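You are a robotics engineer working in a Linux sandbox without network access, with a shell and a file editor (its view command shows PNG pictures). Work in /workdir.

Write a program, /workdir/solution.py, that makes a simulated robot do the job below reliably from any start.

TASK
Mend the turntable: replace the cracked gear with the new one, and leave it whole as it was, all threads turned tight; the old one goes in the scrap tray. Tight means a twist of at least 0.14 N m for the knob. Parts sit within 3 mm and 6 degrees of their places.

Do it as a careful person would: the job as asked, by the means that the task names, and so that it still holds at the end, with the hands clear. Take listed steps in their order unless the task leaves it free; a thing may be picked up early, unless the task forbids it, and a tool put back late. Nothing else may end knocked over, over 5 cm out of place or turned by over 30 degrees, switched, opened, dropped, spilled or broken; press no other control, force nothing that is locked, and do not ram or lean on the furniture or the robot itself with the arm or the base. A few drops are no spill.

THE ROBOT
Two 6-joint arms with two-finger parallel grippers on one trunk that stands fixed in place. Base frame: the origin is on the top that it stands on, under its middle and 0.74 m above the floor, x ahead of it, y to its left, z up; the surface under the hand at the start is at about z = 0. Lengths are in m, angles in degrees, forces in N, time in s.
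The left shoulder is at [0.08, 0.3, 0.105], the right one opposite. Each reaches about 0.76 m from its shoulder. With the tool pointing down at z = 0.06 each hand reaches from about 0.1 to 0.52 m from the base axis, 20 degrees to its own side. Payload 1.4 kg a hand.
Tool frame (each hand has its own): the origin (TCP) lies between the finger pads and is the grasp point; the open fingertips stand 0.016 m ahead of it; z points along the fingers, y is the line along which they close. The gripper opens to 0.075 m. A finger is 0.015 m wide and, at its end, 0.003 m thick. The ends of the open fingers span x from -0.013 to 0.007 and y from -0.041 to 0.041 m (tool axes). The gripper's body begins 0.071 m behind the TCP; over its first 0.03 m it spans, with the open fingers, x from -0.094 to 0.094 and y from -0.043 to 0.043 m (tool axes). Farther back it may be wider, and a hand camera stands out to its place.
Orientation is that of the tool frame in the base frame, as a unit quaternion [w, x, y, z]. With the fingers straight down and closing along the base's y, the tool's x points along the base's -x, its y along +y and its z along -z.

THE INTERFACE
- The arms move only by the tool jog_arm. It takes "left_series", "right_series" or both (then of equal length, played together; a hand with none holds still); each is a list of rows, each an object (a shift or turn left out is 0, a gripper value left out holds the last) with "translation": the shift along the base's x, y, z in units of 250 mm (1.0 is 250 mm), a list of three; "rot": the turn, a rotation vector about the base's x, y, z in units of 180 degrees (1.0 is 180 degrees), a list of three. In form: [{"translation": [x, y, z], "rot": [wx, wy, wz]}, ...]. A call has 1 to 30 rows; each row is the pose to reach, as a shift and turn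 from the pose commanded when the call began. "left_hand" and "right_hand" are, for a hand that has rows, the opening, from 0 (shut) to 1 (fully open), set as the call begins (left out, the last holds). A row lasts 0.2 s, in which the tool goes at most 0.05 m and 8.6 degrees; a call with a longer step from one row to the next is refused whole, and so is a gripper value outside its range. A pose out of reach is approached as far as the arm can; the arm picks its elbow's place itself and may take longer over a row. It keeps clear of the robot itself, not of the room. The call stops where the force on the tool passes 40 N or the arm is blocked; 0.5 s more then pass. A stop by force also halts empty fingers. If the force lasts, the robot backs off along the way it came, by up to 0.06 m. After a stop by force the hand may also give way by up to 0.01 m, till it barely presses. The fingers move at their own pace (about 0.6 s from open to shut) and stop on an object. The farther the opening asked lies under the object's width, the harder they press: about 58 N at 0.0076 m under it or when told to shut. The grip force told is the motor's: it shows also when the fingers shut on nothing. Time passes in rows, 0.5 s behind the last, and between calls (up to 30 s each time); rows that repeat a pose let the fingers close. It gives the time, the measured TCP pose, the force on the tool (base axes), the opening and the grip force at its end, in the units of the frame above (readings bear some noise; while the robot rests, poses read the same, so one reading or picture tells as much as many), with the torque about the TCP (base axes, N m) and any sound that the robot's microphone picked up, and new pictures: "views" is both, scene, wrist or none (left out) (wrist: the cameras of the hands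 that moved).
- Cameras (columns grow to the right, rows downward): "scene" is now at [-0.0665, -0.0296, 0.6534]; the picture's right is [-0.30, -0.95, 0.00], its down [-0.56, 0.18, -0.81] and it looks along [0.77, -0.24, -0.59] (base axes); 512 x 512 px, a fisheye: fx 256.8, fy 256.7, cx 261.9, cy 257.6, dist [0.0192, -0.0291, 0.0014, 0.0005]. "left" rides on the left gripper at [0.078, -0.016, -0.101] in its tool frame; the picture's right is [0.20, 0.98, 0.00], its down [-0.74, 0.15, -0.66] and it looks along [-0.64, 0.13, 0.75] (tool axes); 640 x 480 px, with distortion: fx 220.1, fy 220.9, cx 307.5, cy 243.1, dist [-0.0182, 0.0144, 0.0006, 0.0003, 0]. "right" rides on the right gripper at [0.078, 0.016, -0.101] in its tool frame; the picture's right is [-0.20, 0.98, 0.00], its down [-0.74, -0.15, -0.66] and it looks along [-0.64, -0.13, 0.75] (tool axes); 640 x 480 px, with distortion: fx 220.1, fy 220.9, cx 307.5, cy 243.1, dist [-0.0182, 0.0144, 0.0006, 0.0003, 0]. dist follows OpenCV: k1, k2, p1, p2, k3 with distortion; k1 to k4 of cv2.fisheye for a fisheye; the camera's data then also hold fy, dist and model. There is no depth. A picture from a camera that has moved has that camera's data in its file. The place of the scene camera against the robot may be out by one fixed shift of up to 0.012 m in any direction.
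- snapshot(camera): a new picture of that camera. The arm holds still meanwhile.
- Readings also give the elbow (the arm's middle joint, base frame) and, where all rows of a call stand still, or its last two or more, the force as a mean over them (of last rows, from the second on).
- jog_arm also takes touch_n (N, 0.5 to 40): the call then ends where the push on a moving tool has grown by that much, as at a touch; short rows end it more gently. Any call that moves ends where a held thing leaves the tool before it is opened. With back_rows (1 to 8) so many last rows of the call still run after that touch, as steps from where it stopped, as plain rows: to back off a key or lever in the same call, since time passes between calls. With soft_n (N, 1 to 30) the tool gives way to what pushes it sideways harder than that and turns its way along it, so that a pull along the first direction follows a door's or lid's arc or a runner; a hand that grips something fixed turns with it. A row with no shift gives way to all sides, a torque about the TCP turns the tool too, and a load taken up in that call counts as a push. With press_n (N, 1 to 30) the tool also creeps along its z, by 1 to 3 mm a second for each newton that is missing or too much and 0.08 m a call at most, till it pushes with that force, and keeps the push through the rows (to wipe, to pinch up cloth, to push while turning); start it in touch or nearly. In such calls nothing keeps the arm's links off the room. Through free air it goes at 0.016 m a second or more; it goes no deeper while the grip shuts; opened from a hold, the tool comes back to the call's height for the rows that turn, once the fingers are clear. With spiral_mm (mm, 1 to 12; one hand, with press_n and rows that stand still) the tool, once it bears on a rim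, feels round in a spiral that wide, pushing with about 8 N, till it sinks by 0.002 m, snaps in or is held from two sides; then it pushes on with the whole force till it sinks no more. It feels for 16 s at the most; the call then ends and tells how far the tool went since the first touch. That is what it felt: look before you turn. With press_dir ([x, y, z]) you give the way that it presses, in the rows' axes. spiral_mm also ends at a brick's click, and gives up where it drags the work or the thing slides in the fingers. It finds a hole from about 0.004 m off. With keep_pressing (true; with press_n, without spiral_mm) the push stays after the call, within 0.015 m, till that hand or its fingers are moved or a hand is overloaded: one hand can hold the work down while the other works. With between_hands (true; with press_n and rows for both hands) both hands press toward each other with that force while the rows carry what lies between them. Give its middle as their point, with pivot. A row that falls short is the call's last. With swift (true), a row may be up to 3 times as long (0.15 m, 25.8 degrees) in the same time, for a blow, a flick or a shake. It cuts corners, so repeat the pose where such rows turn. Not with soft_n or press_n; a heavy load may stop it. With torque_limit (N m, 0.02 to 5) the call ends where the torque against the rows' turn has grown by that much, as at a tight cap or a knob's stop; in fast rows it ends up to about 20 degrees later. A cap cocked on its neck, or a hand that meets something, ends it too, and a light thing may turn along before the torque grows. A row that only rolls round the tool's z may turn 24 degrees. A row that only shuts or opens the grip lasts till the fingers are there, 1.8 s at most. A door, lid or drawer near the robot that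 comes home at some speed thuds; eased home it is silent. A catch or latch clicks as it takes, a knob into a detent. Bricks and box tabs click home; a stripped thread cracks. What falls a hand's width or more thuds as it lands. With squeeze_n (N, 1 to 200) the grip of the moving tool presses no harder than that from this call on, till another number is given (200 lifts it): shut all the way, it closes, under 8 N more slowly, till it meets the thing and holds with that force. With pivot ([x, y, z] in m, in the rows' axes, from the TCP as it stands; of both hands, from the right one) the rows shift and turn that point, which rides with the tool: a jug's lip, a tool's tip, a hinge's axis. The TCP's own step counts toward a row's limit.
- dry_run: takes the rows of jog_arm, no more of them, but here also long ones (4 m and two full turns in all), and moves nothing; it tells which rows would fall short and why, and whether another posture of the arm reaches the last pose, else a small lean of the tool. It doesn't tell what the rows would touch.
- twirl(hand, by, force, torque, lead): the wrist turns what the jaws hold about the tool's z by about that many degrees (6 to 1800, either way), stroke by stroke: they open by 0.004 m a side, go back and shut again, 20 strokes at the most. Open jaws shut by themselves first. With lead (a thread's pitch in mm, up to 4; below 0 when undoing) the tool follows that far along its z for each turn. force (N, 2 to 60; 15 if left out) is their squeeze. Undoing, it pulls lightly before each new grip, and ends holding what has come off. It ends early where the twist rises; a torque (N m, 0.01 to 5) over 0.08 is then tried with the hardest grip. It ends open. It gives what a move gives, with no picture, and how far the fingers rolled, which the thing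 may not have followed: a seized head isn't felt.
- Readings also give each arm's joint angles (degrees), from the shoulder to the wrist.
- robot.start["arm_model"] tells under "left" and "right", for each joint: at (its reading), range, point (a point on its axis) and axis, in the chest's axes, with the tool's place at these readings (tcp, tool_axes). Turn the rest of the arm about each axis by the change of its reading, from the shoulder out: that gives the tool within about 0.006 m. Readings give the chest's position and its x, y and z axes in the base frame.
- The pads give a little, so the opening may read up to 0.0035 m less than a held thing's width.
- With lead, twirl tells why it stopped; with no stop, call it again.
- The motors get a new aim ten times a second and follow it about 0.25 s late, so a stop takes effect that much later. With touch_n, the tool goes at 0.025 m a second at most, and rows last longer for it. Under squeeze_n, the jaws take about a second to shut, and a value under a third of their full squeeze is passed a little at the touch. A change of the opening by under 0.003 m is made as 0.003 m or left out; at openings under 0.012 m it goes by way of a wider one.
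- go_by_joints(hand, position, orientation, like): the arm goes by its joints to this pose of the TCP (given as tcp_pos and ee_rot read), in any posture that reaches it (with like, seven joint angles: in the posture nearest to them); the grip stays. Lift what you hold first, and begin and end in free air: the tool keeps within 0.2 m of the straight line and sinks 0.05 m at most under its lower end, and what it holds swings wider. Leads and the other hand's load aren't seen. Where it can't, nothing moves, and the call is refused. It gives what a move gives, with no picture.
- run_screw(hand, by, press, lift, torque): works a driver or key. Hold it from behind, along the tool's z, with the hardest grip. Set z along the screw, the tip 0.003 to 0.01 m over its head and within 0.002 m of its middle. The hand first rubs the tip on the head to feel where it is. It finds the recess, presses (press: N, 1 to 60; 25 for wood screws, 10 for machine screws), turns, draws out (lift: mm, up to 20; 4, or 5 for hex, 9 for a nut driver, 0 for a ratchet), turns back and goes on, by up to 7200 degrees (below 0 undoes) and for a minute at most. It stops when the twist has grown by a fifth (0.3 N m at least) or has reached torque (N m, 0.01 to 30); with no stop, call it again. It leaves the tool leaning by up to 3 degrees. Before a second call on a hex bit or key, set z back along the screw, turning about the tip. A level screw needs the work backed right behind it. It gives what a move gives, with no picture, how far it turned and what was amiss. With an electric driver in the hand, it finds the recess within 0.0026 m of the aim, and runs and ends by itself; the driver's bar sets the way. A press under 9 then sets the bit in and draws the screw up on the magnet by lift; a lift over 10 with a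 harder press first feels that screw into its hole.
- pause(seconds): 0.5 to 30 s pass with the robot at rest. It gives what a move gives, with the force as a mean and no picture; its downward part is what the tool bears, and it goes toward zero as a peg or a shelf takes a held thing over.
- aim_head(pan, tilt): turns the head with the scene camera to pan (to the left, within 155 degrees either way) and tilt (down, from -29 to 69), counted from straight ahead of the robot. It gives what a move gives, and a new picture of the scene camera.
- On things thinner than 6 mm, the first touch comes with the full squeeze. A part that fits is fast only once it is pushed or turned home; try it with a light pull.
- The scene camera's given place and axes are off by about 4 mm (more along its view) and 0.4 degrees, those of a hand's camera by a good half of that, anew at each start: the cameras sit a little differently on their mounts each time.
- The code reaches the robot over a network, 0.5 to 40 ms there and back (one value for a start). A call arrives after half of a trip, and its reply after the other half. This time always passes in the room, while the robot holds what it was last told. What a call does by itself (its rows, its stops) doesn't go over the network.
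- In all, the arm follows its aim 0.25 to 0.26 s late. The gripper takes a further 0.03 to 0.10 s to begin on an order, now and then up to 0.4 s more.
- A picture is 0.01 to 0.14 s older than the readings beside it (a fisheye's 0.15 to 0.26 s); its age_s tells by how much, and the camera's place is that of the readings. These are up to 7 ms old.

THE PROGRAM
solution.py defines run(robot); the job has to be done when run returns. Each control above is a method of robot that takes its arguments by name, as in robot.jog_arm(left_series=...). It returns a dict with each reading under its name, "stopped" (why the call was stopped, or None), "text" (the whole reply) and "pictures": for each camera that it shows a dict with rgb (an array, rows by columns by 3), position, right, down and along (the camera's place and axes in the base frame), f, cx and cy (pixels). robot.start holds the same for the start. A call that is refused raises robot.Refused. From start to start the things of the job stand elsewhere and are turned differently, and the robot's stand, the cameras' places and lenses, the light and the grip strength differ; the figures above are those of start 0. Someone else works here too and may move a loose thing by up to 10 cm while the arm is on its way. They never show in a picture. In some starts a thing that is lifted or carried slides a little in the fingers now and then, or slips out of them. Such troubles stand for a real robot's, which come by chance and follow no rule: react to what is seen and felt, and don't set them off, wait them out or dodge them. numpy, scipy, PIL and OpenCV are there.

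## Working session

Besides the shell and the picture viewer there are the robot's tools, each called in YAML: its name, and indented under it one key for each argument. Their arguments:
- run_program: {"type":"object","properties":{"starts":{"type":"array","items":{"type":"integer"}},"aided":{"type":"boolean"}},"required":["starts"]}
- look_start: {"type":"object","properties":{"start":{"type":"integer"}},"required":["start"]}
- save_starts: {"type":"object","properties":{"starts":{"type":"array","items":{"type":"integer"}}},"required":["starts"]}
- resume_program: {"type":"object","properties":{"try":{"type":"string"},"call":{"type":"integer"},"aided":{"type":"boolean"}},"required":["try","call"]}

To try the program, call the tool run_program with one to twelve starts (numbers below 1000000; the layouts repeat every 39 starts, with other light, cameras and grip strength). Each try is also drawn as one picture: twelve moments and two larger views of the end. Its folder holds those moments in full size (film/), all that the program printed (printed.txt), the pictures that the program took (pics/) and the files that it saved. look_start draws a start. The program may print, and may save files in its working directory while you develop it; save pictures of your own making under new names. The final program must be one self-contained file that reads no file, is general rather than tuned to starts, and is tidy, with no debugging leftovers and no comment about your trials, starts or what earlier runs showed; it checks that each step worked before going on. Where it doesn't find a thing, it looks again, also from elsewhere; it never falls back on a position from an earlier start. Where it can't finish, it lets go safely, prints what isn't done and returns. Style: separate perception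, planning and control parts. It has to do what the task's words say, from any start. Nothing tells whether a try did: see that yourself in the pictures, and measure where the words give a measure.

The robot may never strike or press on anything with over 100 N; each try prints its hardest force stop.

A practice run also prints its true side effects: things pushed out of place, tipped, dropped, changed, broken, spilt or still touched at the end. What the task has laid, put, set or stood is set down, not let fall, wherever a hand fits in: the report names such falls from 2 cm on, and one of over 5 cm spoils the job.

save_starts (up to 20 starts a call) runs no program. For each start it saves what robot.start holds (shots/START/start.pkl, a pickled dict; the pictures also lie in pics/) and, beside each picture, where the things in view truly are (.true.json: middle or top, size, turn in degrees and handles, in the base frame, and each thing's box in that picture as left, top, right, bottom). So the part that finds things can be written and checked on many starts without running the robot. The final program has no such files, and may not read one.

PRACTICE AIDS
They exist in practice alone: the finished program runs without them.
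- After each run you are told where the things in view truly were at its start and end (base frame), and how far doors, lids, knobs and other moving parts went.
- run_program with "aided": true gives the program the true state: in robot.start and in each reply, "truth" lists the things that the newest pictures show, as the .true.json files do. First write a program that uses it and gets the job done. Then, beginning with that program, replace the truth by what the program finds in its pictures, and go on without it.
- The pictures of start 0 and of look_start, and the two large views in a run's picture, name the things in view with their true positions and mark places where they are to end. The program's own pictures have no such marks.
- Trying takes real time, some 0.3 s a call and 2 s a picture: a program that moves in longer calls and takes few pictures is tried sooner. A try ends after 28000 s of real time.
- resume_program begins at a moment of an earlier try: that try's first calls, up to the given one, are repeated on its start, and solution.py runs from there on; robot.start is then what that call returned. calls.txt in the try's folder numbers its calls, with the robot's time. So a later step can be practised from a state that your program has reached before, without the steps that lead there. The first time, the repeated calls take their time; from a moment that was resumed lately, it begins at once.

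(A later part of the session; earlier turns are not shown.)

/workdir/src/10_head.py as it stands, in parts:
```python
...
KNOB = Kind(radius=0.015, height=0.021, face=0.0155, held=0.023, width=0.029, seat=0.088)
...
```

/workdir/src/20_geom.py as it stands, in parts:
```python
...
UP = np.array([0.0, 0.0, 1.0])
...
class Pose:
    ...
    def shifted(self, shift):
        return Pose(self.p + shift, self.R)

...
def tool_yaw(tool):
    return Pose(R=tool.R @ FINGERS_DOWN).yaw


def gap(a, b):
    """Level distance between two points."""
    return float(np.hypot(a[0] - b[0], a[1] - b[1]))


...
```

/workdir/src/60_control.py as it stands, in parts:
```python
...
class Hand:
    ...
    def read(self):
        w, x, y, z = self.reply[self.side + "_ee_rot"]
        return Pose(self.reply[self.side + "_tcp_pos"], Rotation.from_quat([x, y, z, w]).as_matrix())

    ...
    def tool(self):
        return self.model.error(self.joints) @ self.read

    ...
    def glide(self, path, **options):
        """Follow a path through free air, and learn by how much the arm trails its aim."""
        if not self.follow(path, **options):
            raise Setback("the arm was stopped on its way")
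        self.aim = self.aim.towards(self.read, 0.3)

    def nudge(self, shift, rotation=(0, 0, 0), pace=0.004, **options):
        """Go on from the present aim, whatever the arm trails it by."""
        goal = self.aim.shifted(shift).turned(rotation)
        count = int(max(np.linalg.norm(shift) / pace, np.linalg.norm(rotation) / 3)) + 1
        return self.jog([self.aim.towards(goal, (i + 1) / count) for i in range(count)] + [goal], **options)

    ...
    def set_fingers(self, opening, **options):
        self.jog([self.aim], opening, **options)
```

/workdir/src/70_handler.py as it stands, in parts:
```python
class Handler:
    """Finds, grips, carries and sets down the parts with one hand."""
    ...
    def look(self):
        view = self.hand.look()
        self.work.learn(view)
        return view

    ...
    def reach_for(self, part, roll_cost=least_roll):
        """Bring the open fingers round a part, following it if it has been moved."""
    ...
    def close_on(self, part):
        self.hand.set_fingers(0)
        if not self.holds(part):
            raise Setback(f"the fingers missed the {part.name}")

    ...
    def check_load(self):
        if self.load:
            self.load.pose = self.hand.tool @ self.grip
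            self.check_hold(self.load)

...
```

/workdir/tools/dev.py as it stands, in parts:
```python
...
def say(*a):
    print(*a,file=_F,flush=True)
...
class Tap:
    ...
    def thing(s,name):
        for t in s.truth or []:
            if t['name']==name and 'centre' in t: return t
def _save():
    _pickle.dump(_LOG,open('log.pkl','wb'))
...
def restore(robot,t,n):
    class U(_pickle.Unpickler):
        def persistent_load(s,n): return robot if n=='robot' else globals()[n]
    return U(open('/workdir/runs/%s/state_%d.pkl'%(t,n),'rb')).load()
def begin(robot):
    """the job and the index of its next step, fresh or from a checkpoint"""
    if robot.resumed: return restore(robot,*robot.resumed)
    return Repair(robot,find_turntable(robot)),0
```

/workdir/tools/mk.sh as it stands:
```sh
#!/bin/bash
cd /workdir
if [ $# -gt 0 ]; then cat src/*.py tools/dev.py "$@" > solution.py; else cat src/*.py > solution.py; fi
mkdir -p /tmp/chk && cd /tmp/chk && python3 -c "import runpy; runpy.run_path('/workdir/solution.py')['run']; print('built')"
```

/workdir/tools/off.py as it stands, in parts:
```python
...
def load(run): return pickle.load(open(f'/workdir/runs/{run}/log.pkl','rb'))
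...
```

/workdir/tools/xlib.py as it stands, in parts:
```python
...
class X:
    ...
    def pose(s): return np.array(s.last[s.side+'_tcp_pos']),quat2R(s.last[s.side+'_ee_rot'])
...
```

run_program:
  starts: [105,38,109,110,111,112,113,114,115,116,117,118]
  aided: true

```text
start 105: the program ran to its end; ended at 383 s after 283 calls; force stops 0; side effects: none; picture: runs/028_start105/film.png
truly, at the start (base frame, m): new gear middle [0.149, -0.195, 0.01], turned -15.0 degrees; marker platter middle [0.277, -0.1, 0.077], turned -90.0 degrees; knob middle [0.277, -0.1, 0.098], turned -90.0 degrees; scrap tray top [0.299, -0.307, 0.004], turned 7.0 degrees; scrap tray middle [0.299, -0.307, 0.014], turned 7.0 degrees; leaflet middle [0.548, -0.216, 0.133], turned -107.0 degrees; rubber pad middle [0.367, -0.535, 0.012], turned -75.0 degrees; toothed rack middle [0.282, -0.576, 0.017], turned -85.0 degrees; pinion middle [0.217, -0.54, 0.009], turned 0.0 degrees; gripper finger middle [0.377, -0.615, 0.043], turned -100.0 degrees; servo middle [0.215, -0.62, 0.025], turned -78.0 degrees
truly, at the end (base frame, m): idler wheel middle [0.277, -0.136, 0.047], turned -90.0 degrees; marker platter middle [0.277, -0.1, 0.077], turned -90.0 degrees; knob middle [0.277, -0.1, 0.098], turned 13.0 degrees; cracked gear middle [0.296, -0.306, 0.014], turned -135.0 degrees; scrap tray top [0.299, -0.307, 0.004], turned 7.0 degrees; scrap tray middle [0.299, -0.307, 0.014], turned 7.0 degrees; leaflet middle [0.548, -0.216, 0.133], turned -107.0 degrees; rubber pad middle [0.367, -0.535, 0.012], turned -75.0 degrees; pinion middle [0.217, -0.54, 0.009], turned 0.0 degrees; toothed rack middle [0.282, -0.576, 0.017], turned -85.0 degrees; gripper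 finger middle [0.377, -0.615, 0.043], turned -100.0 degrees; servo middle [0.215, -0.62, 0.025], turned -78.0 degrees
The turntable is mended.

start 38: the program ran to its end; ended at 391 s after 290 calls; force stops 0; side effects: none; picture: runs/028_start38/film.png
truly, at the start (base frame, m): new gear middle [0.182, -0.219, 0.01], turned 130.0 degrees; marker platter middle [0.277, -0.1, 0.077], turned -90.0 degrees; knob middle [0.277, -0.1, 0.098], turned -90.0 degrees; scrap tray top [0.33, -0.279, 0.004], turned -67.0 degrees; scrap tray middle [0.33, -0.279, 0.014], turned -67.0 degrees; leaflet middle [0.57, -0.165, 0.133], turned -99.0 degrees; rubber pad middle [0.367, -0.535, 0.012], turned -75.0 degrees; toothed rack middle [0.282, -0.576, 0.017], turned -85.0 degrees; pinion middle [0.217, -0.54, 0.009], turned 0.0 degrees; gripper finger middle [0.377, -0.615, 0.043], turned -100.0 degrees; servo middle [0.215, -0.62, 0.025], turned -78.0 degrees
truly, at the end (base frame, m): idler wheel middle [0.277, -0.136, 0.047], turned -90.0 degrees; marker platter middle [0.277, -0.1, 0.077], turned -90.0 degrees; knob middle [0.277, -0.1, 0.098], turned 37.0 degrees; cracked gear middle [0.335, -0.282, 0.014], turned -113.0 degrees; scrap tray top [0.33, -0.279, 0.004], turned -67.0 degrees; scrap tray middle [0.33, -0.279, 0.014], turned -67.0 degrees; rubber pad middle [0.367, -0.535, 0.012], turned -75.0 degrees; pinion middle [0.217, -0.54, 0.009], turned 0.0 degrees; leaflet middle [0.57, -0.165, 0.133], turned -99.0 degrees; toothed rack middle [0.282, -0.576, 0.017], turned -85.0 degrees; gripper finger middle [0.377, -0.615, 0.043], turned -100.0 degrees; servo middle [0.215, -0.62, 0.025], turned -78.0 degrees
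The turntable is mended.

start 109: the program ran to its end; ended at 405 s after 279 calls; force stops 0; side effects: none; picture: runs/028_start109/film.png
truly, at the start (base frame, m): new gear middle [0.149, -0.197, 0.01], turned -117.0 degrees; marker platter middle [0.196, -0.087, 0.077], turned -45.0 degrees; knob middle [0.196, -0.087, 0.098], turned -45.0 degrees; scrap tray top [0.264, -0.304, 0.004], turned 88.0 degrees; scrap tray middle [0.264, -0.304, 0.014], turned 88.0 degrees; leaflet middle [0.357, 0.035, 0.133], turned -44.0 degrees; pinion middle [0.465, -0.441, 0.009], turned 45.0 degrees; rubber pad middle [0.567, -0.331, 0.012], turned -30.0 degrees; toothed rack middle [0.536, -0.42, 0.017], turned -40.0 degrees; servo middle [0.52, -0.499, 0.025], turned -33.0 degrees; gripper finger middle [0.631, -0.38, 0.043], turned -55.0 degrees; slotted cover middle [0.758, -0.486, 0.004], turned -43.0 degrees
truly, at the end (base frame, m): idler wheel middle [0.221, -0.112, 0.047], turned -45.0 degrees; marker platter middle [0.196, -0.087, 0.077], turned -45.0 degrees; knob middle [0.196, -0.087, 0.098], turned 100.0 degrees; cracked gear middle [0.268, -0.305, 0.014], turned -88.0 degrees; scrap tray top [0.264, -0.304, 0.004], turned 88.0 degrees; scrap tray middle [0.264, -0.304, 0.014], turned 88.0 degrees; leaflet middle [0.357, 0.035, 0.133], turned -44.0 degrees; toothed rack middle [0.536, -0.42, 0.017], turned -40.0 degrees; rubber pad middle [0.567, -0.331, 0.012], turned -30.0 degrees; gripper finger middle [0.631, -0.38, 0.043], turned -55.0 degrees
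The turntable is mended.

start 110: the program ran to its end; ended at 403 s after 310 calls; force stops 0; side effects: none; picture: runs/028_start110/film.png
truly, at the start (base frame, m): new gear middle [0.141, 0.238, 0.01], turned 2.0 degrees; marker platter middle [0.277, 0.4, 0.077], turned -90.0 degrees; knob middle [0.277, 0.4, 0.098], turned -90.0 degrees; scrap tray top [0.329, 0.214, 0.004], turned -88.0 degrees; slotted cover middle [0.392, -0.28, 0.004], turned -88.0 degrees; leaflet middle [0.596, -0.28, 0.133], turned -90.0 degrees; gripper finger middle [0.377, -0.115, 0.043], turned -100.0 degrees; toothed rack middle [0.302, -0.484, 0.017], turned 95.0 degrees; servo middle [0.215, -0.12, 0.025], turned -78.0 degrees; rubber pad middle [0.367, -0.035, 0.012], turned -75.0 degrees; toothed rack middle [0.282, -0.076, 0.017], turned -85.0 degrees; leaflet middle [0.484, 0.512, 0.133], turned -90.0 degrees; pinion middle [0.217, -0.04, 0.009], turned 0.0 degrees; scrap tray middle [0.329, 0.214, 0.014], turned -88.0 degrees
truly, at the end (base frame, m): marker platter middle [0.277, 0.4, 0.077], turned -90.0 degrees; knob middle [0.277, 0.4, 0.098], turned 61.0 degrees; cracked gear middle [0.329, 0.213, 0.014], turned -148.0 degrees; scrap tray top [0.329, 0.214, 0.004], turned -88.0 degrees; slotted cover middle [0.392, -0.28, 0.004], turned -88.0 degrees; scrap tray middle [0.329, 0.214, 0.014], turned -88.0 degrees; leaflet middle [0.596, -0.28, 0.133], turned -90.0 degrees; gripper finger middle [0.377, -0.115, 0.043], turned -100.0 degrees; toothed rack middle [0.302, -0.484, 0.017], turned 95.0 degrees; leaflet middle [0.484, 0.512, 0.133], turned -90.0 degrees; servo middle [0.215, -0.12, 0.025], turned -78.0 degrees; rubber pad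 middle [0.367, -0.035, 0.012], turned -75.0 degrees; toothed rack middle [0.282, -0.076, 0.017], turned -85.0 degrees; pinion middle [0.217, -0.04, 0.009], turned 0.0 degrees
The turntable is mended.

start 111: the program ran to its end; ended at 394 s after 297 calls; force stops 0; side effects: none; picture: runs/028_start111/film.png
truly, at the start (base frame, m): new gear middle [0.144, -0.157, 0.01], turned -138.0 degrees; marker platter middle [0.277, -0.1, 0.077], turned -90.0 degrees; knob middle [0.277, -0.1, 0.098], turned -90.0 degrees; scrap tray top [0.333, -0.268, 0.004], turned -68.0 degrees; scrap tray middle [0.333, -0.268, 0.014], turned -68.0 degrees; leaflet middle [0.56, -0.195, 0.133], turned -86.0 degrees; rubber pad middle [0.367, -0.535, 0.012], turned -75.0 degrees; toothed rack middle [0.282, -0.576, 0.017], turned -85.0 degrees; pinion middle [0.217, -0.54, 0.009], turned 0.0 degrees; gripper finger middle [0.377, -0.615, 0.043], turned -100.0 degrees; servo middle [0.215, -0.62, 0.025], turned -78.0 degrees
truly, at the end (base frame, m): idler wheel middle [0.277, -0.136, 0.047], turned -90.0 degrees; marker platter middle [0.277, -0.1, 0.077], turned -90.0 degrees; knob middle [0.277, -0.1, 0.098], turned 22.0 degrees; cracked gear middle [0.336, -0.269, 0.014], turned -127.0 degrees; scrap tray top [0.333, -0.268, 0.004], turned -68.0 degrees; scrap tray middle [0.333, -0.268, 0.014], turned -68.0 degrees; leaflet middle [0.56, -0.195, 0.133], turned -86.0 degrees; rubber pad middle [0.367, -0.535, 0.012], turned -75.0 degrees; pinion middle [0.217, -0.54, 0.009], turned 0.0 degrees; toothed rack middle [0.282, -0.576, 0.017], turned -85.0 degrees; gripper finger middle [0.377, -0.615, 0.043], turned -100.0 degrees; servo middle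 [0.215, -0.62, 0.025], turned -78.0 degrees
Trouble at 'fit the new gear': the new gear slipped out of the fingers.
The turntable is mended.

start 112: the program ran to its end; ended at 386 s after 281 calls; force stops 0; side effects: none; picture: runs/028_start112/film.png
truly, at the start (base frame, m): new gear middle [0.371, -0.388, 0.01], turned -127.0 degrees; marker platter middle [0.267, -0.158, 0.077], turned -45.0 degrees; knob middle [0.267, -0.158, 0.098], turned -45.0 degrees; scrap tray top [0.475, -0.267, 0.004], turned -42.0 degrees; scrap tray middle [0.475, -0.267, 0.014], turned -42.0 degrees; pinion middle [0.535, -0.511, 0.009], turned 45.0 degrees; rubber pad middle [0.638, -0.402, 0.012], turned -30.0 degrees; leaflet middle [0.501, 0.031, 0.133], turned -55.0 degrees; gripper finger middle [0.701, -0.451, 0.043], turned -55.0 degrees
truly, at the end (base frame, m): marker platter middle [0.266, -0.158, 0.077], turned -45.0 degrees; knob middle [0.267, -0.158, 0.098], turned 110.0 degrees; cracked gear middle [0.476, -0.263, 0.014], turned -75.0 degrees; scrap tray top [0.475, -0.267, 0.004], turned -42.0 degrees; scrap tray middle [0.475, -0.267, 0.014], turned -42.0 degrees; leaflet middle [0.501, 0.031, 0.133], turned -55.0 degrees; rubber pad middle [0.638, -0.402, 0.012], turned -30.0 degrees; servo middle [0.591, -0.569, 0.025], turned -33.0 degrees
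The turntable is mended.

start 113: the program ran to its end; ended at 439 s after 312 calls; force stops 0; side effects: none; picture: runs/028_start113/film.png
truly, at the start (base frame, m): new gear middle [0.222, -0.351, 0.01], turned 29.0 degrees; marker platter middle [0.267, -0.158, 0.077], turned -45.0 degrees; knob middle [0.267, -0.158, 0.098], turned -45.0 degrees; scrap tray top [0.463, -0.312, 0.004], turned -78.0 degrees; scrap tray middle [0.463, -0.312, 0.014], turned -78.0 degrees; pinion middle [0.535, -0.511, 0.009], turned 45.0 degrees; rubber pad middle [0.638, -0.402, 0.012], turned -30.0 degrees; leaflet middle [0.581, -0.021, 0.133], turned -38.0 degrees; servo middle [0.591, -0.569, 0.025], turned -33.0 degrees; gripper finger middle [0.701, -0.451, 0.043], turned -55.0 degrees
truly, at the end (base frame, m): marker platter middle [0.266, -0.158, 0.077], turned -46.0 degrees; knob middle [0.267, -0.158, 0.098], turned 85.0 degrees; cracked gear middle [0.465, -0.313, 0.014], turned -81.0 degrees; scrap tray top [0.463, -0.312, 0.004], turned -78.0 degrees; scrap tray middle [0.463, -0.312, 0.014], turned -78.0 degrees; leaflet middle [0.581, -0.021, 0.133], turned -38.0 degrees; rubber pad middle [0.638, -0.402, 0.012], turned -30.0 degrees; servo middle [0.591, -0.569, 0.025], turned -33.0 degrees
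The turntable is mended.

start 114: the program ran to its end; ended at 403 s after 283 calls; force stops 0; side effects: none; picture: runs/028_start114/film.png
truly, at the start (base frame, m): new gear middle [0.177, -0.136, 0.01], turned 7.0 degrees; marker platter middle [0.277, -0.1, 0.077], turned -90.0 degrees; knob middle [0.277, -0.1, 0.098], turned -90.0 degrees; scrap tray top [0.253, -0.297, 0.004], turned -91.0 degrees; scrap tray middle [0.253, -0.297, 0.014], turned -91.0 degrees; leaflet middle [0.598, -0.17, 0.133], turned -92.0 degrees; rubber pad middle [0.367, -0.535, 0.012], turned -75.0 degrees; toothed rack middle [0.282, -0.576, 0.017], turned -85.0 degrees; pinion middle [0.217, -0.54, 0.009], turned 0.0 degrees; gripper finger middle [0.377, -0.615, 0.043], turned -100.0 degrees; servo middle [0.215, -0.62, 0.025], turned -78.0 degrees
truly, at the end (base frame, m): idler wheel middle [0.277, -0.136, 0.047], turned -90.0 degrees; marker platter middle [0.277, -0.1, 0.077], turned -90.0 degrees; knob middle [0.277, -0.1, 0.098], turned 54.0 degrees; cracked gear middle [0.254, -0.298, 0.014], turned -132.0 degrees; scrap tray top [0.253, -0.297, 0.004], turned -91.0 degrees; scrap tray middle [0.253, -0.297, 0.014], turned -91.0 degrees; rubber pad middle [0.367, -0.535, 0.012], turned -75.0 degrees; pinion middle [0.217, -0.54, 0.009], turned 0.0 degrees; toothed rack middle [0.282, -0.576, 0.017], turned -85.0 degrees; leaflet middle [0.598, -0.17, 0.133], turned -92.0 degrees; gripper finger middle [0.377, -0.615, 0.043], turned -100.0 degrees; servo middle [0.215, -0.62, 0.025], turned -78.0 degrees
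The turntable is mended.

start 115: the program ran to its end; ended at 423 s after 297 calls; force stops 0; side effects: none; picture: runs/028_start115/film.png
truly, at the start (base frame, m): new gear middle [0.32, -0.358, 0.01], turned 69.0 degrees; marker platter middle [0.267, -0.158, 0.077], turned -45.0 degrees; knob middle [0.267, -0.158, 0.098], turned -45.0 degrees; scrap tray top [0.476, -0.185, 0.004], turned -39.0 degrees; scrap tray middle [0.476, -0.185, 0.014], turned -39.0 degrees; pinion middle [0.535, -0.511, 0.009], turned 45.0 degrees; rubber pad middle [0.638, -0.402, 0.012], turned -30.0 degrees; leaflet middle [0.481, 0.088, 0.133], turned -50.0 degrees; toothed rack middle [0.606, -0.491, 0.017], turned -40.0 degrees; servo middle [0.591, -0.569, 0.025], turned -33.0 degrees; gripper finger middle [0.701, -0.451, 0.043], turned -55.0 degrees
truly, at the end (base frame, m): marker platter middle [0.266, -0.157, 0.077], turned -46.0 degrees; knob middle [0.267, -0.158, 0.098], turned -49.0 degrees; cracked gear middle [0.478, -0.187, 0.014], turned -69.0 degrees; scrap tray top [0.476, -0.185, 0.004], turned -39.0 degrees; scrap tray middle [0.476, -0.185, 0.014], turned -39.0 degrees; leaflet middle [0.481, 0.088, 0.133], turned -50.0 degrees; pinion middle [0.535, -0.511, 0.009], turned 45.0 degrees; rubber pad middle [0.638, -0.402, 0.012], turned -30.0 degrees; servo middle [0.591, -0.569, 0.025], turned -33.0 degrees
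The turntable is mended.

start 116: the program ran to its end; ended at 405 s after 298 calls; force stops 0; side effects: none; picture: runs/028_start116/film.png
truly, at the start (base frame, m): new gear middle [0.182, -0.219, 0.01], turned 130.0 degrees; marker platter middle [0.277, -0.1, 0.077], turned -90.0 degrees; knob middle [0.277, -0.1, 0.098], turned -90.0 degrees; scrap tray top [0.33, -0.279, 0.004], turned -67.0 degrees; scrap tray middle [0.33, -0.279, 0.014], turned -67.0 degrees; leaflet middle [0.57, -0.165, 0.133], turned -99.0 degrees; rubber pad middle [0.367, -0.535, 0.012], turned -75.0 degrees; toothed rack middle [0.282, -0.576, 0.017], turned -85.0 degrees; pinion middle [0.217, -0.54, 0.009], turned 0.0 degrees; gripper finger middle [0.377, -0.615, 0.043], turned -100.0 degrees; servo middle [0.215, -0.62, 0.025], turned -78.0 degrees
truly, at the end (base frame, m): idler wheel middle [0.277, -0.136, 0.047], turned -90.0 degrees; marker platter middle [0.277, -0.1, 0.077], turned -90.0 degrees; knob middle [0.277, -0.1, 0.098], turned 34.0 degrees; cracked gear middle [0.332, -0.28, 0.014], turned -144.0 degrees; scrap tray top [0.33, -0.279, 0.004], turned -67.0 degrees; scrap tray middle [0.33, -0.279, 0.014], turned -67.0 degrees; rubber pad middle [0.367, -0.535, 0.012], turned -75.0 degrees; pinion middle [0.217, -0.54, 0.009], turned 0.0 degrees; toothed rack middle [0.282, -0.576, 0.017], turned -85.0 degrees; leaflet middle [0.57, -0.165, 0.133], turned -99.0 degrees; gripper finger middle [0.377, -0.615, 0.043], turned -100.0 degrees; servo middle [0.215, -0.62, 0.025], turned -78.0 degrees
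The turntable is mended.

start 117: the program ran to its end; ended at 420 s after 301 calls; force stops 0; side effects: none; picture: runs/028_start117/film.png
truly, at the start (base frame, m): new gear middle [0.26, -0.348, 0.01], turned -39.0 degrees; marker platter middle [0.277, -0.1, 0.077], turned -90.0 degrees; knob middle [0.277, -0.1, 0.098], turned -90.0 degrees; scrap tray top [0.406, -0.295, 0.004], turned -112.0 degrees; scrap tray middle [0.406, -0.295, 0.014], turned -112.0 degrees; rubber pad middle [0.367, -0.535, 0.012], turned -75.0 degrees; leaflet middle [0.517, 0.008, 0.133], turned -95.0 degrees; toothed rack middle [0.282, -0.576, 0.017], turned -85.0 degrees; pinion middle [0.217, -0.54, 0.009], turned 0.0 degrees; gripper finger middle [0.377, -0.615, 0.043], turned -100.0 degrees; servo middle [0.215, -0.62, 0.025], turned -78.0 degrees
truly, at the end (base frame, m): idler wheel middle [0.277, -0.136, 0.047], turned -90.0 degrees; marker platter middle [0.277, -0.1, 0.077], turned -89.0 degrees; knob middle [0.277, -0.1, 0.098], turned -139.0 degrees; cracked gear middle [0.405, -0.297, 0.014], turned -132.0 degrees; scrap tray top [0.406, -0.295, 0.004], turned -112.0 degrees; scrap tray middle [0.406, -0.295, 0.014], turned -112.0 degrees; rubber pad middle [0.367, -0.535, 0.012], turned -75.0 degrees; pinion middle [0.217, -0.54, 0.009], turned 0.0 degrees; toothed rack middle [0.282, -0.576, 0.017], turned -85.0 degrees; leaflet middle [0.517, 0.008, 0.133], turned -95.0 degrees; gripper finger middle [0.377, -0.615, 0.043], turned -100.0 degrees; servo middle [0.215, -0.62, 0.025], turned -78.0 degrees
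The turntable is mended.

start 118: the program ran to its end; ended at 468 s after 349 calls; force stops 0; side effects: none; picture: runs/028_start118/film.png
truly, at the start (base frame, m): new gear middle [0.146, -0.233, 0.01], turned -109.0 degrees; marker platter middle [0.277, -0.1, 0.077], turned -90.0 degrees; knob middle [0.277, -0.1, 0.098], turned -90.0 degrees; scrap tray top [0.368, -0.288, 0.004], turned -109.0 degrees; scrap tray middle [0.368, -0.288, 0.014], turned -109.0 degrees; leaflet middle [0.566, -0.125, 0.133], turned -95.0 degrees; rubber pad middle [0.367, -0.535, 0.012], turned -75.0 degrees; toothed rack middle [0.282, -0.576, 0.017], turned -85.0 degrees; pinion middle [0.217, -0.54, 0.009], turned 0.0 degrees; gripper finger middle [0.377, -0.615, 0.043], turned -100.0 degrees; servo middle [0.215, -0.62, 0.025], turned -78.0 degrees
truly, at the end (base frame, m): idler wheel middle [0.277, -0.136, 0.047], turned -90.0 degrees; marker platter middle [0.277, -0.1, 0.077], turned -90.0 degrees; knob middle [0.277, -0.1, 0.098], turned 52.0 degrees; cracked gear middle [0.37, -0.287, 0.014], turned -128.0 degrees; scrap tray top [0.368, -0.288, 0.004], turned -109.0 degrees; scrap tray middle [0.368, -0.288, 0.014], turned -109.0 degrees; rubber pad middle [0.367, -0.535, 0.012], turned -75.0 degrees; pinion middle [0.217, -0.54, 0.009], turned 0.0 degrees; toothed rack middle [0.282, -0.576, 0.017], turned -85.0 degrees; leaflet middle [0.566, -0.125, 0.133], turned -95.0 degrees; gripper finger middle [0.377, -0.615, 0.043], turned -100.0 degrees; servo middle [0.215, -0.62, 0.025], turned -78.0 degrees
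The turntable is mended.
```

```bash
cd /workdir && awk '/STEP fit the platter/{f=1} /STEP screw/{f=0} f' runs/028_start105/dev.txt | grep -v dry_run | head -16 | cut -c1-170; echo; for s in 117 115; do awk '/STEP screw/{f=1} f' runs/028_start$s/dev.txt | tail -16 | cut -c1-150 | grep -v '^> knob'; done; cat tools/x7.py | head -30
```

```text
>> STEP fit the platter 185 225s
>> CHECKPOINT 185 7
  #186 226.0s series=1 hand=0.747 [279.2 -95.8 125.3 | 48.8 -2.2 2.5] F [-0.3, 0.5, -2.2] Mz 0.0 w 55.5 0.0
  #188 228.7s series=9 [149.3 72.3 73.6 | 65.3 -1.0 2.2] F [-2.7, -7.7, -1.6] Mz 0.06 w 55.5 0.1
> measure platter True [153.0 65.3 3.6 | 17.3 -0.0 0.6] ([0.154, 0.062, 0.011], -72.0, 0)
  #190 230.0s series=3 [150.7 69.1 49.1 | 64.8 -0.4 2.1] F [-1.0, -0.9, 2.6] Mz 0.04 w 55.5 0.1
> measure platter True [153.3 66.3 3.4 | 17.3 -0.1 0.7] ([0.154, 0.062, 0.011], -72.0, 0)
  #192 231.8s series=6 [152.6 69.8 32.3 | 64.8 -1.0 1.8] F [0.9, -0.5, 1.9] Mz -0.01 w 55.5 0.1
  #193 233.2s series=1 hand=0.0 [152.7 70.5 32.0 | 64.7 -0.9 1.7] F [-2.0, -3.6, 1.8] Mz 0.03 w 38.7 55.7
  #194 235.7s series=7 touch_n=25 [153.7 72.0 69.2 | 64.7 -0.9 1.6] F [-0.9, 0.1, -4.8] Mz 0.05 w 38.7 56.0
  #196 239.2s series=14 [279.5 -93.3 140.3 | 46.3 -1.0 0.7] F [5.0, 3.3, 0.8] Mz -0.06 w 38.7 55.5
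> grip platter True [-0.5 0.6 24.9 | 43.7 0.0 -0.7] at [278.4 -96.5 112.4 | -1.1 -0.6 0.0] ([0.279, -0.097, 0.122], -91.0, 1)
  #198 241.0s series=6 [278.4 -98.3 127.6 | 46.9 -0.2 0.9] F [2.5, 4.9, 0.5] Mz -0.06 w 38.7 55.4
  #199 242.7s series=6 [277.8 -96.0 127.1 | 47.3 -0.5 0.8] F [4.9, 2.5, 1.0] Mz -0.02 w 38.7 55.4
  #200 244.5s series=11 touch_n=12 [277.0 -96.7 115.6 | 47.2 -0.9 0.9] F [-4.5, -4.3, -1.4] Mz 0.02 w 38.7 55.8 stopped in row 6: TOUCH; aim on line
  #201 247.1s series=10 [277.4 -95.5 109.8 | 46.4 -0.9 1.2] F [-0.7, -0.9, -1.0] Mz -0.04 w 38.7 56.1

  #289 406.1s series=1 hand=0.0 [279.1 -95.3 109.2 | 137.4 -2.3 0.9] F [1.4, 1.0, 1.2] Mz -0.05 w 28.2 57.5
  #290 408.4s series=24 swift=False torque_limit=0.2 [279.8 -98.5 109.7 | 94.7 -1.0 2.3] F [3.3, 5.5, 3.5] Mz -0.22 w 28.2 58.1 stopped in row 7: the 
  #291 409.3s series=2 [280.0 -98.6 109.5 | 94.4 -0.9 2.2] F [-3.5, -5.0, -0.1] Mz 0.01 w 28.2 57.9
  #292 410.2s series=2 [280.6 -99.0 109.6 | 94.0 -1.1 2.2] F [0.3, 1.6, 1.4] Mz 0.2 w 28.2 57.7
  #293 411.1s series=2 [280.6 -99.1 109.6 | 92.2 -0.9 2.4] F [0.8, 0.5, 0.8] Mz 0.3 w 28.2 57.8
  #294 412.0s series=2 [280.5 -99.1 109.6 | 90.6 -0.7 2.2] F [-0.7, 0.9, -0.4] Mz 0.29 w 28.2 57.8
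  #295 412.9s series=2 [280.7 -99.3 109.6 | 89.3 -0.7 2.2] F [-1.1, -0.4, 0.8] Mz 0.52 w 28.2 58.2
  #296 413.9s series=1 hand=0.6 [279.8 -99.2 109.6 | 86.9 -0.8 2.0] F [-3.0, -3.0, -1.0] Mz 0.04 w 45.2 0.1
  #297 415.3s series=4 [281.1 -97.1 148.7 | 88.0 -1.3 1.6] F [-3.3, -4.6, -2.6] Mz -0.06 w 45.2 0.1
>> STEP check the turntable 297 415s
>> CHECKPOINT 297 9
  #299 416.3s series=2 [282.5 -96.0 159.1 | 88.7 -1.5 1.4] F [-2.4, -3.3, -2.8] Mz -0.04 w 45.2 0.1
  #300 dry_run every row is in reach
  #301 419.8s series=13 [299.4 -298.3 143.6 | 6.5 0.3 2.0] F [2.3, 0.9, 0.1] Mz 0.05 w 45.2 0.1
  #285 409.6s series=10 swift=True [264.7 -156.5 109.6 | 124.0 -0.9 0.1] F [3.8, 2.5, 0.9] Mz -0.07 w 45.1 0.1
  #286 410.5s series=1 hand=0.0 [265.6 -156.3 109.9 | 124.8 -0.8 -0.1] F [2.3, 0.8, 0.6] Mz -0.04 w 28.1 54.8
  #287 411.6s series=24 swift=False torque_limit=0.2 [266.1 -156.5 109.7 | 116.7 -1.0 0.2] F [1.8, 3.3, 2.3] Mz -0.31 w 28.1 55.3 stopped in row 3: th
  #288 412.5s series=2 [266.5 -156.8 109.6 | 116.9 -1.0 0.2] F [1.6, 1.2, 1.0] Mz -0.11 w 28.1 55.3
  #289 413.4s series=2 [266.7 -156.8 109.5 | 116.5 -0.9 0.5] F [-1.7, -1.2, -0.8] Mz 0.28 w 28.1 55.3
  #290 414.3s series=2 [266.9 -157.0 109.4 | 115.2 -0.9 0.6] F [-3.6, -4.1, 1.8] Mz 0.28 w 28.1 55.0
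  #291 415.2s series=2 [267.0 -157.1 109.4 | 113.8 -0.8 0.8] F [-6.0, -3.2, -0.4] Mz 0.5 w 28.1 55.4
  #292 416.2s series=1 hand=0.6 [266.2 -157.6 109.2 | 111.9 -0.9 0.6] F [1.0, 1.8, 0.7] Mz 0.05 w 45.1 0.0
  #293 417.6s series=4 [267.2 -157.2 147.6 | 113.9 -0.9 0.5] F [-0.9, -1.0, -3.2] Mz -0.03 w 45.1 0.1
>> STEP check the turntable 293 418s
>> CHECKPOINT 293 9
  #295 418.8s series=2 [267.1 -157.3 159.4 | 115.4 -0.8 0.6] F [-1.1, -2.3, -1.8] Mz -0.07 w 45.1 0.1
  #296 dry_run every row is in reach
  #297 422.8s series=17 [300.6 -299.2 139.7 | 2.3 0.1 0.7] F [3.2, 0.1, 1.2] Mz 0.06 w 45.1 0.1
def main(robot):
    job,first=begin(robot); h=job.hand; w=job.work
    for i in range(14):
        h.nudge(UP*0.004,pace=0.008)
        h.look(); t=robot.thing('cracked gear'); say('>',t and (t['centre'],t['yaw'],t['tilt']))
def run(robot):
    try: main(Tap(robot))
    finally: _save()
```

```bash
cd /workdir && python3 - <<'E'
s=open('tools/dev.py').read()
s=s.replace("    return U(open('/workdir/runs/%s/state_%d.pkl'%(t,n),'rb')).load()","    job,i=U(open('/workdir/runs/%s/state_%d.pkl'%(t,n),'rb')).load(); job.work.mast_foot=job.work.robot_parts[0]\n    return job,i")
open('tools/dev.py','w').write(s)
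E
tools/mk.sh tools/x6.py; echo "027_start105 205" > resume.txt
```

```text
built
```

resume_program:
  try: "027_start105"
  call: 205
  aided: true

```text
start 105: the program ran to its end; ended at 414 s after 103 calls; force stops 0; side effects: none; picture: runs/029_start105/film.png
truly, at the start (base frame, m): new gear middle [0.149, -0.195, 0.01], turned -15.0 degrees; marker platter middle [0.277, -0.1, 0.077], turned -90.0 degrees; knob middle [0.277, -0.1, 0.098], turned -90.0 degrees; scrap tray top [0.299, -0.307, 0.004], turned 7.0 degrees; scrap tray middle [0.299, -0.307, 0.014], turned 7.0 degrees; leaflet middle [0.548, -0.216, 0.133], turned -107.0 degrees; rubber pad middle [0.367, -0.535, 0.012], turned -75.0 degrees; toothed rack middle [0.282, -0.576, 0.017], turned -85.0 degrees; pinion middle [0.217, -0.54, 0.009], turned 0.0 degrees; gripper finger middle [0.377, -0.615, 0.043], turned -100.0 degrees; servo middle [0.215, -0.62, 0.025], turned -78.0 degrees
truly, at the end (base frame, m): idler wheel middle [0.277, -0.136, 0.047], turned -90.0 degrees; marker platter middle [0.277, -0.1, 0.077], turned -90.0 degrees; knob middle [0.277, -0.1, 0.098], turned 31.0 degrees; cracked gear middle [0.295, -0.308, 0.014], turned -135.0 degrees; scrap tray top [0.299, -0.307, 0.004], turned 7.0 degrees; scrap tray middle [0.299, -0.307, 0.014], turned 7.0 degrees; leaflet middle [0.548, -0.216, 0.133], turned -107.0 degrees; rubber pad middle [0.367, -0.535, 0.012], turned -75.0 degrees; pinion middle [0.217, -0.54, 0.009], turned 0.0 degrees; toothed rack middle [0.282, -0.576, 0.017], turned -85.0 degrees; gripper finger middle [0.377, -0.615, 0.043], turned -100.0 degrees; servo middle [0.215, -0.62, 0.025], turned -78.0 degrees
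left []
```

```bash
cd /workdir && cat > tools/x7.py <<'E'
def main(robot):
    job,first=begin(robot); h=job.hand; w=job.work
    job.reach_for(w.knob); job.close_on(w.knob)
    def note():
        h.look(); t=robot.thing('knob'); print('tool yaw %.1f aim %.1f Mz %.2f knob %s'%(tool_yaw(h.read),tool_yaw(h.aim),h.twist,t and (t['centre'][2],t['yaw'])))
    note()
    for i in range(7):
        h.nudge(np.zeros(3),-UP*0.8); note()
    for i in range(18):
        h.nudge(np.zeros(3),UP*(1 if i<14 else 4)); note()
def run(robot):
    try: main(Tap(robot))
    finally: _save()
E
tools/mk.sh tools/x7.py; echo "028_start117 297" > resume.txt
```

```text
built
```

resume_program:
  try: "028_start117"
  call: 297
  aided: true

```text
start 117: the program ran to its end; ended at 452 s after 62 calls; force stops 0; side effects: turn knob is still touched; picture: runs/030_start117/film.png
truly, at the start (base frame, m): new gear middle [0.26, -0.348, 0.01], turned -39.0 degrees; marker platter middle [0.277, -0.1, 0.077], turned -90.0 degrees; knob middle [0.277, -0.1, 0.098], turned -90.0 degrees; scrap tray top [0.406, -0.295, 0.004], turned -112.0 degrees; scrap tray middle [0.406, -0.295, 0.014], turned -112.0 degrees; rubber pad middle [0.367, -0.535, 0.012], turned -75.0 degrees; leaflet middle [0.517, 0.008, 0.133], turned -95.0 degrees; toothed rack middle [0.282, -0.576, 0.017], turned -85.0 degrees; pinion middle [0.217, -0.54, 0.009], turned 0.0 degrees; gripper finger middle [0.377, -0.615, 0.043], turned -100.0 degrees; servo middle [0.215, -0.62, 0.025], turned -78.0 degrees
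truly, at the end (base frame, m): marker platter middle [0.277, -0.1, 0.077], turned -89.0 degrees; knob middle [0.277, -0.1, 0.098], turned -115.0 degrees; cracked gear middle [0.405, -0.297, 0.014], turned -132.0 degrees; scrap tray top [0.406, -0.295, 0.004], turned -112.0 degrees; scrap tray middle [0.406, -0.295, 0.014], turned -112.0 degrees; leaflet middle [0.517, 0.008, 0.133], turned -95.0 degrees
tool yaw 46.3 aim 46.2 Mz -0.04 knob (0.098, -139.0)
tool yaw 46.1 aim 45.4 Mz 0.06 knob (0.098, -139.0)
tool yaw 45.9 aim 44.6 Mz 0.17 knob (0.098, -140.0)
tool yaw 45.7 aim 43.8 Mz 0.22 knob (0.098, -140.0)
tool yaw 45.5 aim 43.0 Mz 0.31 knob (0.098, -140.0)
tool yaw 45.4 aim 42.2 Mz 0.50 knob (0.098, -140.0)
tool yaw 45.1 aim 41.4 Mz 0.61 knob (0.098, -140.0)
tool yaw 44.9 aim 40.6 Mz 0.69 knob (0.098, -140.0)
tool yaw 44.8 aim 41.6 Mz 0.49 knob (0.098, -140.0)
tool yaw 44.8 aim 42.6 Mz 0.35 knob (0.098, -140.0)
tool yaw 44.9 aim 43.6 Mz 0.16 knob (0.098, -140.0)
tool yaw 44.9 aim 44.6 Mz 0.03 knob (0.098, -140.0)
tool yaw 45.3 aim 45.6 Mz -0.10 knob (0.098, -139.0)
tool yaw 45.5 aim 46.6 Mz -0.19 knob (0.098, -139.0)
tool yaw 46.3 aim 47.6 Mz -0.30 knob (0.098, -139.0)
tool yaw 46.7 aim 48.6 Mz -0.29 knob (0.098, -139.0)
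tool yaw 47.9 aim 49.6 Mz -0.30 knob (0.098, -137.0)
tool yaw 48.9 aim 50.6 Mz -0.32 knob (0.098, -136.0)
tool yaw 50.1 aim 51.6 Mz -0.27 knob (0.098, -135.0)
tool yaw 51.2 aim 52.6 Mz -0.30 knob (0.098, -134.0)
tool yaw 52.0 aim 53.6 Mz -0.30 knob (0.098, -133.0)
tool yaw 52.9 aim 54.6 Mz -0.27 knob (0.098, -133.0)
tool yaw 57.2 aim 58.6 Mz -0.23 knob (0.098, -128.0)
tool yaw 61.2 aim 62.6 Mz -0.20 knob (0.098, -124.0)
tool yaw 65.4 aim 66.6 Mz -0.13 knob (0.098, -120.0)
tool yaw 69.9 aim 70.6 Mz -0.17 knob (0.098, -115.0)
```

```bash
cd /workdir && tools/mk.sh tools/x6.py; for d in runs/0[12]*_*; do [ -f $d/dev.txt ] && awk -v d=$(basename $d) '/>> STEP/{s=$0} /left the tool|slipped/{print d, substr(s,9,40), "|", substr($0,1,110)}' $d/dev.txt; done | cut -c1-190; ls runs | cut -c1-3 | uniq -c | awk '$1>1' | tr '\n' ' '
```

```text
built
021_start12 unscrew the knob 19 22s |   #107 156.1s series=11 swift=True [294.6 -89.6 117.0 | 60.3 -3.4 -1.7] F [-1.8, -1.8, -0.8] Mz 0.08 w 0.0 37.
021_start12 put the knob aside 108 157s | >> SETBACK 109 the knob slipped out of the fingers
023_start21 unscrew the knob 19 22s |   #107 153.7s series=10 swift=True [272.9 -60.4 127.1 | 138.4 -4.9 -7.4] F [-1.8, 0.4, -0.7] Mz 0.0 w 0.0 38.0
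023_start21 unscrew the knob 19 22s | >> SETBACK 107 the knob slipped out of the fingers
026_start41 put the cracked gear in the scrap tray 1 |   #148 197.3s series=9 touch_n=25 [269.7 -156.3 120.7 | 34.7 -0.1 0.1] F [0.2, 0.1, -2.2] Mz 0.02 w 0.0 40.9 s
026_start50 fit the platter 178 228s |   #187 239.7s series=7 touch_n=25 [174.7 68.7 67.1 | 59.7 -3.0 2.2] F [-0.9, 0.4, 0.1] Mz -0.02 w 0.0 40.5 sto
027_start105 fit the platter 202 245s |   #203 247.1s series=11 touch_n=25 [96.5 60.7 97.8 | 117.0 -2.2 0.1] F [-0.4, -1.8, -2.6] Mz 0.01 w 0.0 42.9 s
027_start41 put the cracked gear in the scrap tray 1 |   #146 192.0s series=9 touch_n=25 [269.9 -155.6 120.6 | 35.4 0.1 -0.2] F [-0.1, -0.3, -2.4] Mz 0.06 w 0.0 41.0
028_start111 fit the new gear 162 198s |   #174 209.4s series=7 touch_n=25 [69.3 -116.9 54.1 | 58.2 -0.9 3.8] F [1.0, 0.6, 0.0] Mz 0.0 w 0.0 40.9 stopp
028_start111 fit the new gear 162 198s | >> SETBACK 174 the new gear slipped out of the fingers
      4 004       4 019       4 020      10 021      12 023      12 024      12 026      12 027      12 028 
```

```bash
cd /workdir && cat tools/x6.py > tools/x8.py && cat >> tools/x8.py <<'E'

_rise=Handler.rise; _dropped=set()
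def _rise2(self,least=0.03):
    if self.load and self.load.kind is KNOB:
        key=gap(self.load.pose.p,self.work.housing.p)<0.02
        if key not in _dropped:
            _dropped.add(key); h=self.hand
            h.glide([h.tool.shifted(UP*(0.025+0.015*np.random.rand()))],pace=0.008); self.check_load()
            h.set_fingers(h.width+0.007); h.set_fingers(0); h.look(); t=self.robot.thing('knob'); say('> DROPPED',key,t and (t['centre'],t['yaw'],t['tilt'])); self.check_load()
    return _rise(self,least)
Handler.rise=_rise2
E
tools/mk.sh tools/x8.py
```

```text
built
```

run_program:
  starts: [119,120,121,122,123,126]
  aided: true

```text
start 119: the program ran to its end; ended at 170 s after 130 calls; force stops 0; side effects: none; picture: runs/031_start119/film.png
truly, at the start (base frame, m): new gear middle [0.225, -0.348, 0.01], turned 72.0 degrees; marker platter middle [0.267, -0.158, 0.077], turned -45.0 degrees; knob middle [0.267, -0.158, 0.098], turned -45.0 degrees; scrap tray top [0.422, -0.306, 0.004], turned -62.0 degrees; scrap tray middle [0.422, -0.306, 0.014], turned -62.0 degrees; leaflet middle [0.485, -0.057, 0.133], turned -47.0 degrees; pinion middle [0.535, -0.511, 0.009], turned 45.0 degrees; rubber pad middle [0.638, -0.402, 0.012], turned -30.0 degrees; toothed rack middle [0.606, -0.491, 0.017], turned -40.0 degrees; servo middle [0.591, -0.569, 0.025], turned -33.0 degrees; gripper finger middle [0.701, -0.451, 0.043], turned -55.0 degrees
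truly, at the end (base frame, m): new gear middle [0.225, -0.348, 0.01], turned 72.0 degrees; marker platter middle [0.267, -0.158, 0.077], turned -45.0 degrees; knob middle [0.331, -0.064, 0.015], turned 143.0 degrees; scrap tray top [0.422, -0.306, 0.004], turned -62.0 degrees; leaflet middle [0.485, -0.057, 0.133], turned -47.0 degrees; scrap tray middle [0.422, -0.306, 0.014], turned -62.0 degrees
Trouble at 'put the knob aside': the knob slipped out of the fingers.
Trouble at 'put the knob aside': the knob was not found at rest within reach.
Trouble at 'put the knob aside': the knob was not found at rest within reach.
Trouble at 'put the knob aside': the knob was not found at rest within reach.
Trouble at 'put the knob aside': the knob was not found at rest within reach.
Trouble at 'put the knob aside': the knob was not found at rest within reach.
Not done: put the knob aside, put the platter aside, grip the cracked gear, put the cracked gear in the scrap tray, fit the new gear, fit the platter, screw the knob on tight, check the turntable.

start 120: the program ran to its end; ended at 1305 s after 962 calls; force stops 0; side effects: none; picture: runs/031_start120/film.png
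truly, at the start (base frame, m): new gear middle [0.258, -0.307, 0.01], turned -74.0 degrees; marker platter middle [0.277, -0.1, 0.077], turned -90.0 degrees; knob middle [0.277, -0.1, 0.098], turned -90.0 degrees; scrap tray top [0.371, -0.312, 0.004], turned -87.0 degrees; scrap tray middle [0.371, -0.312, 0.014], turned -87.0 degrees; leaflet middle [0.567, -0.188, 0.133], turned -83.0 degrees; rubber pad middle [0.367, -0.535, 0.012], turned -75.0 degrees; toothed rack middle [0.282, -0.576, 0.017], turned -85.0 degrees; pinion middle [0.217, -0.54, 0.009], turned 0.0 degrees; gripper finger middle [0.377, -0.615, 0.043], turned -100.0 degrees; servo middle [0.215, -0.62, 0.025], turned -78.0 degrees
truly, at the end (base frame, m): idler wheel middle [0.277, -0.136, 0.047], turned -90.0 degrees; marker platter middle [0.277, -0.1, 0.077], turned -92.0 degrees; knob middle [0.141, -0.112, 0.011], turned -117.0 degrees; cracked gear middle [0.371, -0.313, 0.014], turned -151.0 degrees; scrap tray top [0.371, -0.312, 0.004], turned -87.0 degrees; scrap tray middle [0.371, -0.312, 0.014], turned -87.0 degrees; rubber pad middle [0.367, -0.535, 0.012], turned -75.0 degrees; leaflet middle [0.567, -0.188, 0.133], turned -83.0 degrees; pinion middle [0.217, -0.54, 0.009], turned 0.0 degrees; toothed rack middle [0.282, -0.576, 0.017], turned -85.0 degrees; gripper finger middle [0.377, -0.615, 0.043], turned -100.0 degrees; servo middle [0.215, -0.62, 0.025], turned -78.0 degrees
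Trouble at 'put the knob aside': the knob slipped out of the fingers.
Trouble at 'put the knob aside': the knob slipped out of the fingers.
Trouble at 'screw the knob on tight': the knob doesn't take its thread.
Trouble at 'screw the knob on tight': the knob doesn't take its thread.
Trouble at 'screw the knob on tight': the knob slipped out of the fingers.
Trouble at 'screw the knob on tight': the knob was not found at rest within reach.
Trouble at 'screw the knob on tight': the knob doesn't take its thread.
Trouble at 'screw the knob on tight': the knob doesn't take its thread.
Not done: screw the knob on tight, check the turntable.

start 121: the program ran to its end; ended at 1432 s after 975 calls; force stops 0; side effects: none; picture: runs/031_start121/film.png
truly, at the start (base frame, m): new gear middle [0.369, -0.099, 0.01], turned -174.0 degrees; marker platter middle [0.227, -0.1, 0.077], turned -90.0 degrees; knob middle [0.227, -0.1, 0.098], turned -90.0 degrees; scrap tray top [0.309, -0.319, 0.004], turned -71.0 degrees; scrap tray middle [0.309, -0.319, 0.014], turned -71.0 degrees; leaflet middle [0.537, -0.207, 0.133], turned -87.0 degrees; rubber pad middle [0.317, -0.535, 0.012], turned -75.0 degrees; gripper finger middle [0.327, -0.615, 0.043], turned -100.0 degrees; toothed rack middle [0.232, -0.576, 0.017], turned -85.0 degrees; pinion middle [0.167, -0.54, 0.009], turned 0.0 degrees; servo middle [0.165, -0.62, 0.025], turned -78.0 degrees
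truly, at the end (base frame, m): 
Trouble at 'put the knob aside': the knob slipped out of the fingers.
Trouble at 'put the knob aside': the knob slipped out of the fingers.
Trouble at 'screw the knob on tight': the knob was not found at rest within reach.
Trouble at 'screw the knob on tight': the knob doesn't take its thread.
Trouble at 'screw the knob on tight': the knob doesn't take its thread.
Trouble at 'screw the knob on tight': the knob doesn't take its thread.
Trouble at 'screw the knob on tight': the knob doesn't take its thread.
Trouble at 'screw the knob on tight': the knob doesn't take its thread.
Not done: screw the knob on tight, check the turntable.

start 122: the program ran to its end; ended at 310 s after 278 calls; force stops 0; side effects: none; picture: runs/031_start122/film.png
truly, at the start (base frame, m): new gear middle [0.303, -0.28, 0.01], turned 138.0 degrees; marker platter middle [0.277, -0.1, 0.077], turned -90.0 degrees; knob middle [0.277, -0.1, 0.098], turned -90.0 degrees; scrap tray top [0.436, -0.301, 0.004], turned -67.0 degrees; scrap tray middle [0.436, -0.301, 0.014], turned -67.0 degrees; rubber pad middle [0.367, -0.535, 0.012], turned -75.0 degrees; leaflet middle [0.518, 0.003, 0.133], turned -91.0 degrees; toothed rack middle [0.282, -0.576, 0.017], turned -85.0 degrees; pinion middle [0.217, -0.54, 0.009], turned 0.0 degrees; gripper finger middle [0.377, -0.615, 0.043], turned -100.0 degrees; servo middle [0.215, -0.62, 0.025], turned -78.0 degrees
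truly, at the end (base frame, m): idler wheel middle [0.277, -0.136, 0.047], turned -90.0 degrees; new gear middle [0.303, -0.28, 0.01], turned 138.0 degrees; marker platter middle [0.277, -0.1, 0.077], turned -88.0 degrees; knob middle [0.383, -0.034, 0.013], turned 79.0 degrees; scrap tray top [0.436, -0.301, 0.004], turned -67.0 degrees; scrap tray middle [0.436, -0.301, 0.014], turned -67.0 degrees; rubber pad middle [0.367, -0.535, 0.012], turned -75.0 degrees; pinion middle [0.217, -0.54, 0.009], turned 0.0 degrees; toothed rack middle [0.282, -0.576, 0.017], turned -85.0 degrees; leaflet middle [0.594, 0.045, 0.133], turned -74.0 degrees; gripper finger middle [0.377, -0.615, 0.043], turned -100.0 degrees; servo middle [0.215, -0.62, 0.025], turned -78.0 degrees
Trouble at 'put the knob aside': the knob slipped out of the fingers.
Trouble at 'put the knob aside': the knob was not found at rest within reach.
Trouble at 'put the knob aside': the knob was not found at rest within reach.
Trouble at 'put the knob aside': the knob was not found at rest within reach.
Trouble at 'put the knob aside': the knob was not found at rest within reach.
Trouble at 'put the knob aside': the knob was not found at rest within reach.
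Not done: put the knob aside, put the platter aside, grip the cracked gear, put the cracked gear in the scrap tray, fit the new gear, fit the platter, screw the knob on tight, check the turntable.

start 123: the program ran to its end; ended at 1693 s after 1093 calls; force stops 0; side effects: none; picture: runs/031_start123/film.png
truly, at the start (base frame, m): new gear middle [0.278, -0.373, 0.01], turned 117.0 degrees; marker platter middle [0.267, -0.158, 0.077], turned -45.0 degrees; knob middle [0.267, -0.158, 0.098], turned -45.0 degrees; scrap tray top [0.485, -0.244, 0.004], turned -45.0 degrees; scrap tray middle [0.485, -0.244, 0.014], turned -45.0 degrees; pinion middle [0.535, -0.511, 0.009], turned 45.0 degrees; rubber pad middle [0.638, -0.402, 0.012], turned -30.0 degrees; leaflet middle [0.375, 0.086, 0.133], turned -39.0 degrees; gripper finger middle [0.701, -0.451, 0.043], turned -55.0 degrees
truly, at the end (base frame, m): 
Trouble at 'put the knob aside': the knob slipped out of the fingers.
Trouble at 'put the knob aside': the knob slipped out of the fingers.
Trouble at 'screw the knob on tight': the knob doesn't take its thread.
Trouble at 'screw the knob on tight': the knob doesn't take its thread.
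Trouble at 'screw the knob on tight': the knob doesn't take its thread.
Trouble at 'screw the knob on tight': the knob doesn't take its thread.
Trouble at 'screw the knob on tight': the knob doesn't take its thread.
Trouble at 'screw the knob on tight': the knob doesn't take its thread.
Not done: screw the knob on tight, check the turntable.

start 126: the program ran to its end; ended at 172 s after 133 calls; force stops 0; side effects: none; picture: runs/031_start126/film.png
truly, at the start (base frame, m): new gear middle [0.218, -0.227, 0.01], turned -14.0 degrees; marker platter middle [0.277, -0.1, 0.077], turned -90.0 degrees; knob middle [0.277, -0.1, 0.098], turned -90.0 degrees; scrap tray top [0.307, -0.385, 0.004], turned -7.0 degrees; scrap tray middle [0.307, -0.385, 0.014], turned -7.0 degrees; leaflet middle [0.593, -0.123, 0.133], turned -84.0 degrees; rubber pad middle [0.367, -0.535, 0.012], turned -75.0 degrees; toothed rack middle [0.282, -0.576, 0.017], turned -85.0 degrees; pinion middle [0.217, -0.54, 0.009], turned 0.0 degrees; gripper finger middle [0.377, -0.615, 0.043], turned -100.0 degrees; servo middle [0.215, -0.62, 0.025], turned -78.0 degrees
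truly, at the end (base frame, m): new gear middle [0.218, -0.227, 0.01], turned -14.0 degrees; marker platter middle [0.277, -0.1, 0.077], turned -90.0 degrees; knob middle [0.318, -0.071, 0.082], turned -148.0 degrees; scrap tray top [0.307, -0.385, 0.004], turned -7.0 degrees; leaflet middle [0.593, -0.123, 0.133], turned -84.0 degrees; scrap tray middle [0.307, -0.385, 0.014], turned -7.0 degrees
Trouble at 'put the knob aside': the knob slipped out of the fingers.
Trouble at 'put the knob aside': the knob was not found at rest within reach.
Trouble at 'put the knob aside': the knob was not found at rest within reach.
Trouble at 'put the knob aside': the knob was not found at rest within reach.
Trouble at 'put the knob aside': the knob was not found at rest within reach.
Trouble at 'put the knob aside': the knob was not found at rest within reach.
Not done: put the knob aside, put the platter aside, grip the cracked gear, put the cracked gear in the scrap tray, fit the new gear, fit the platter, screw the knob on tight, check the turntable.
```

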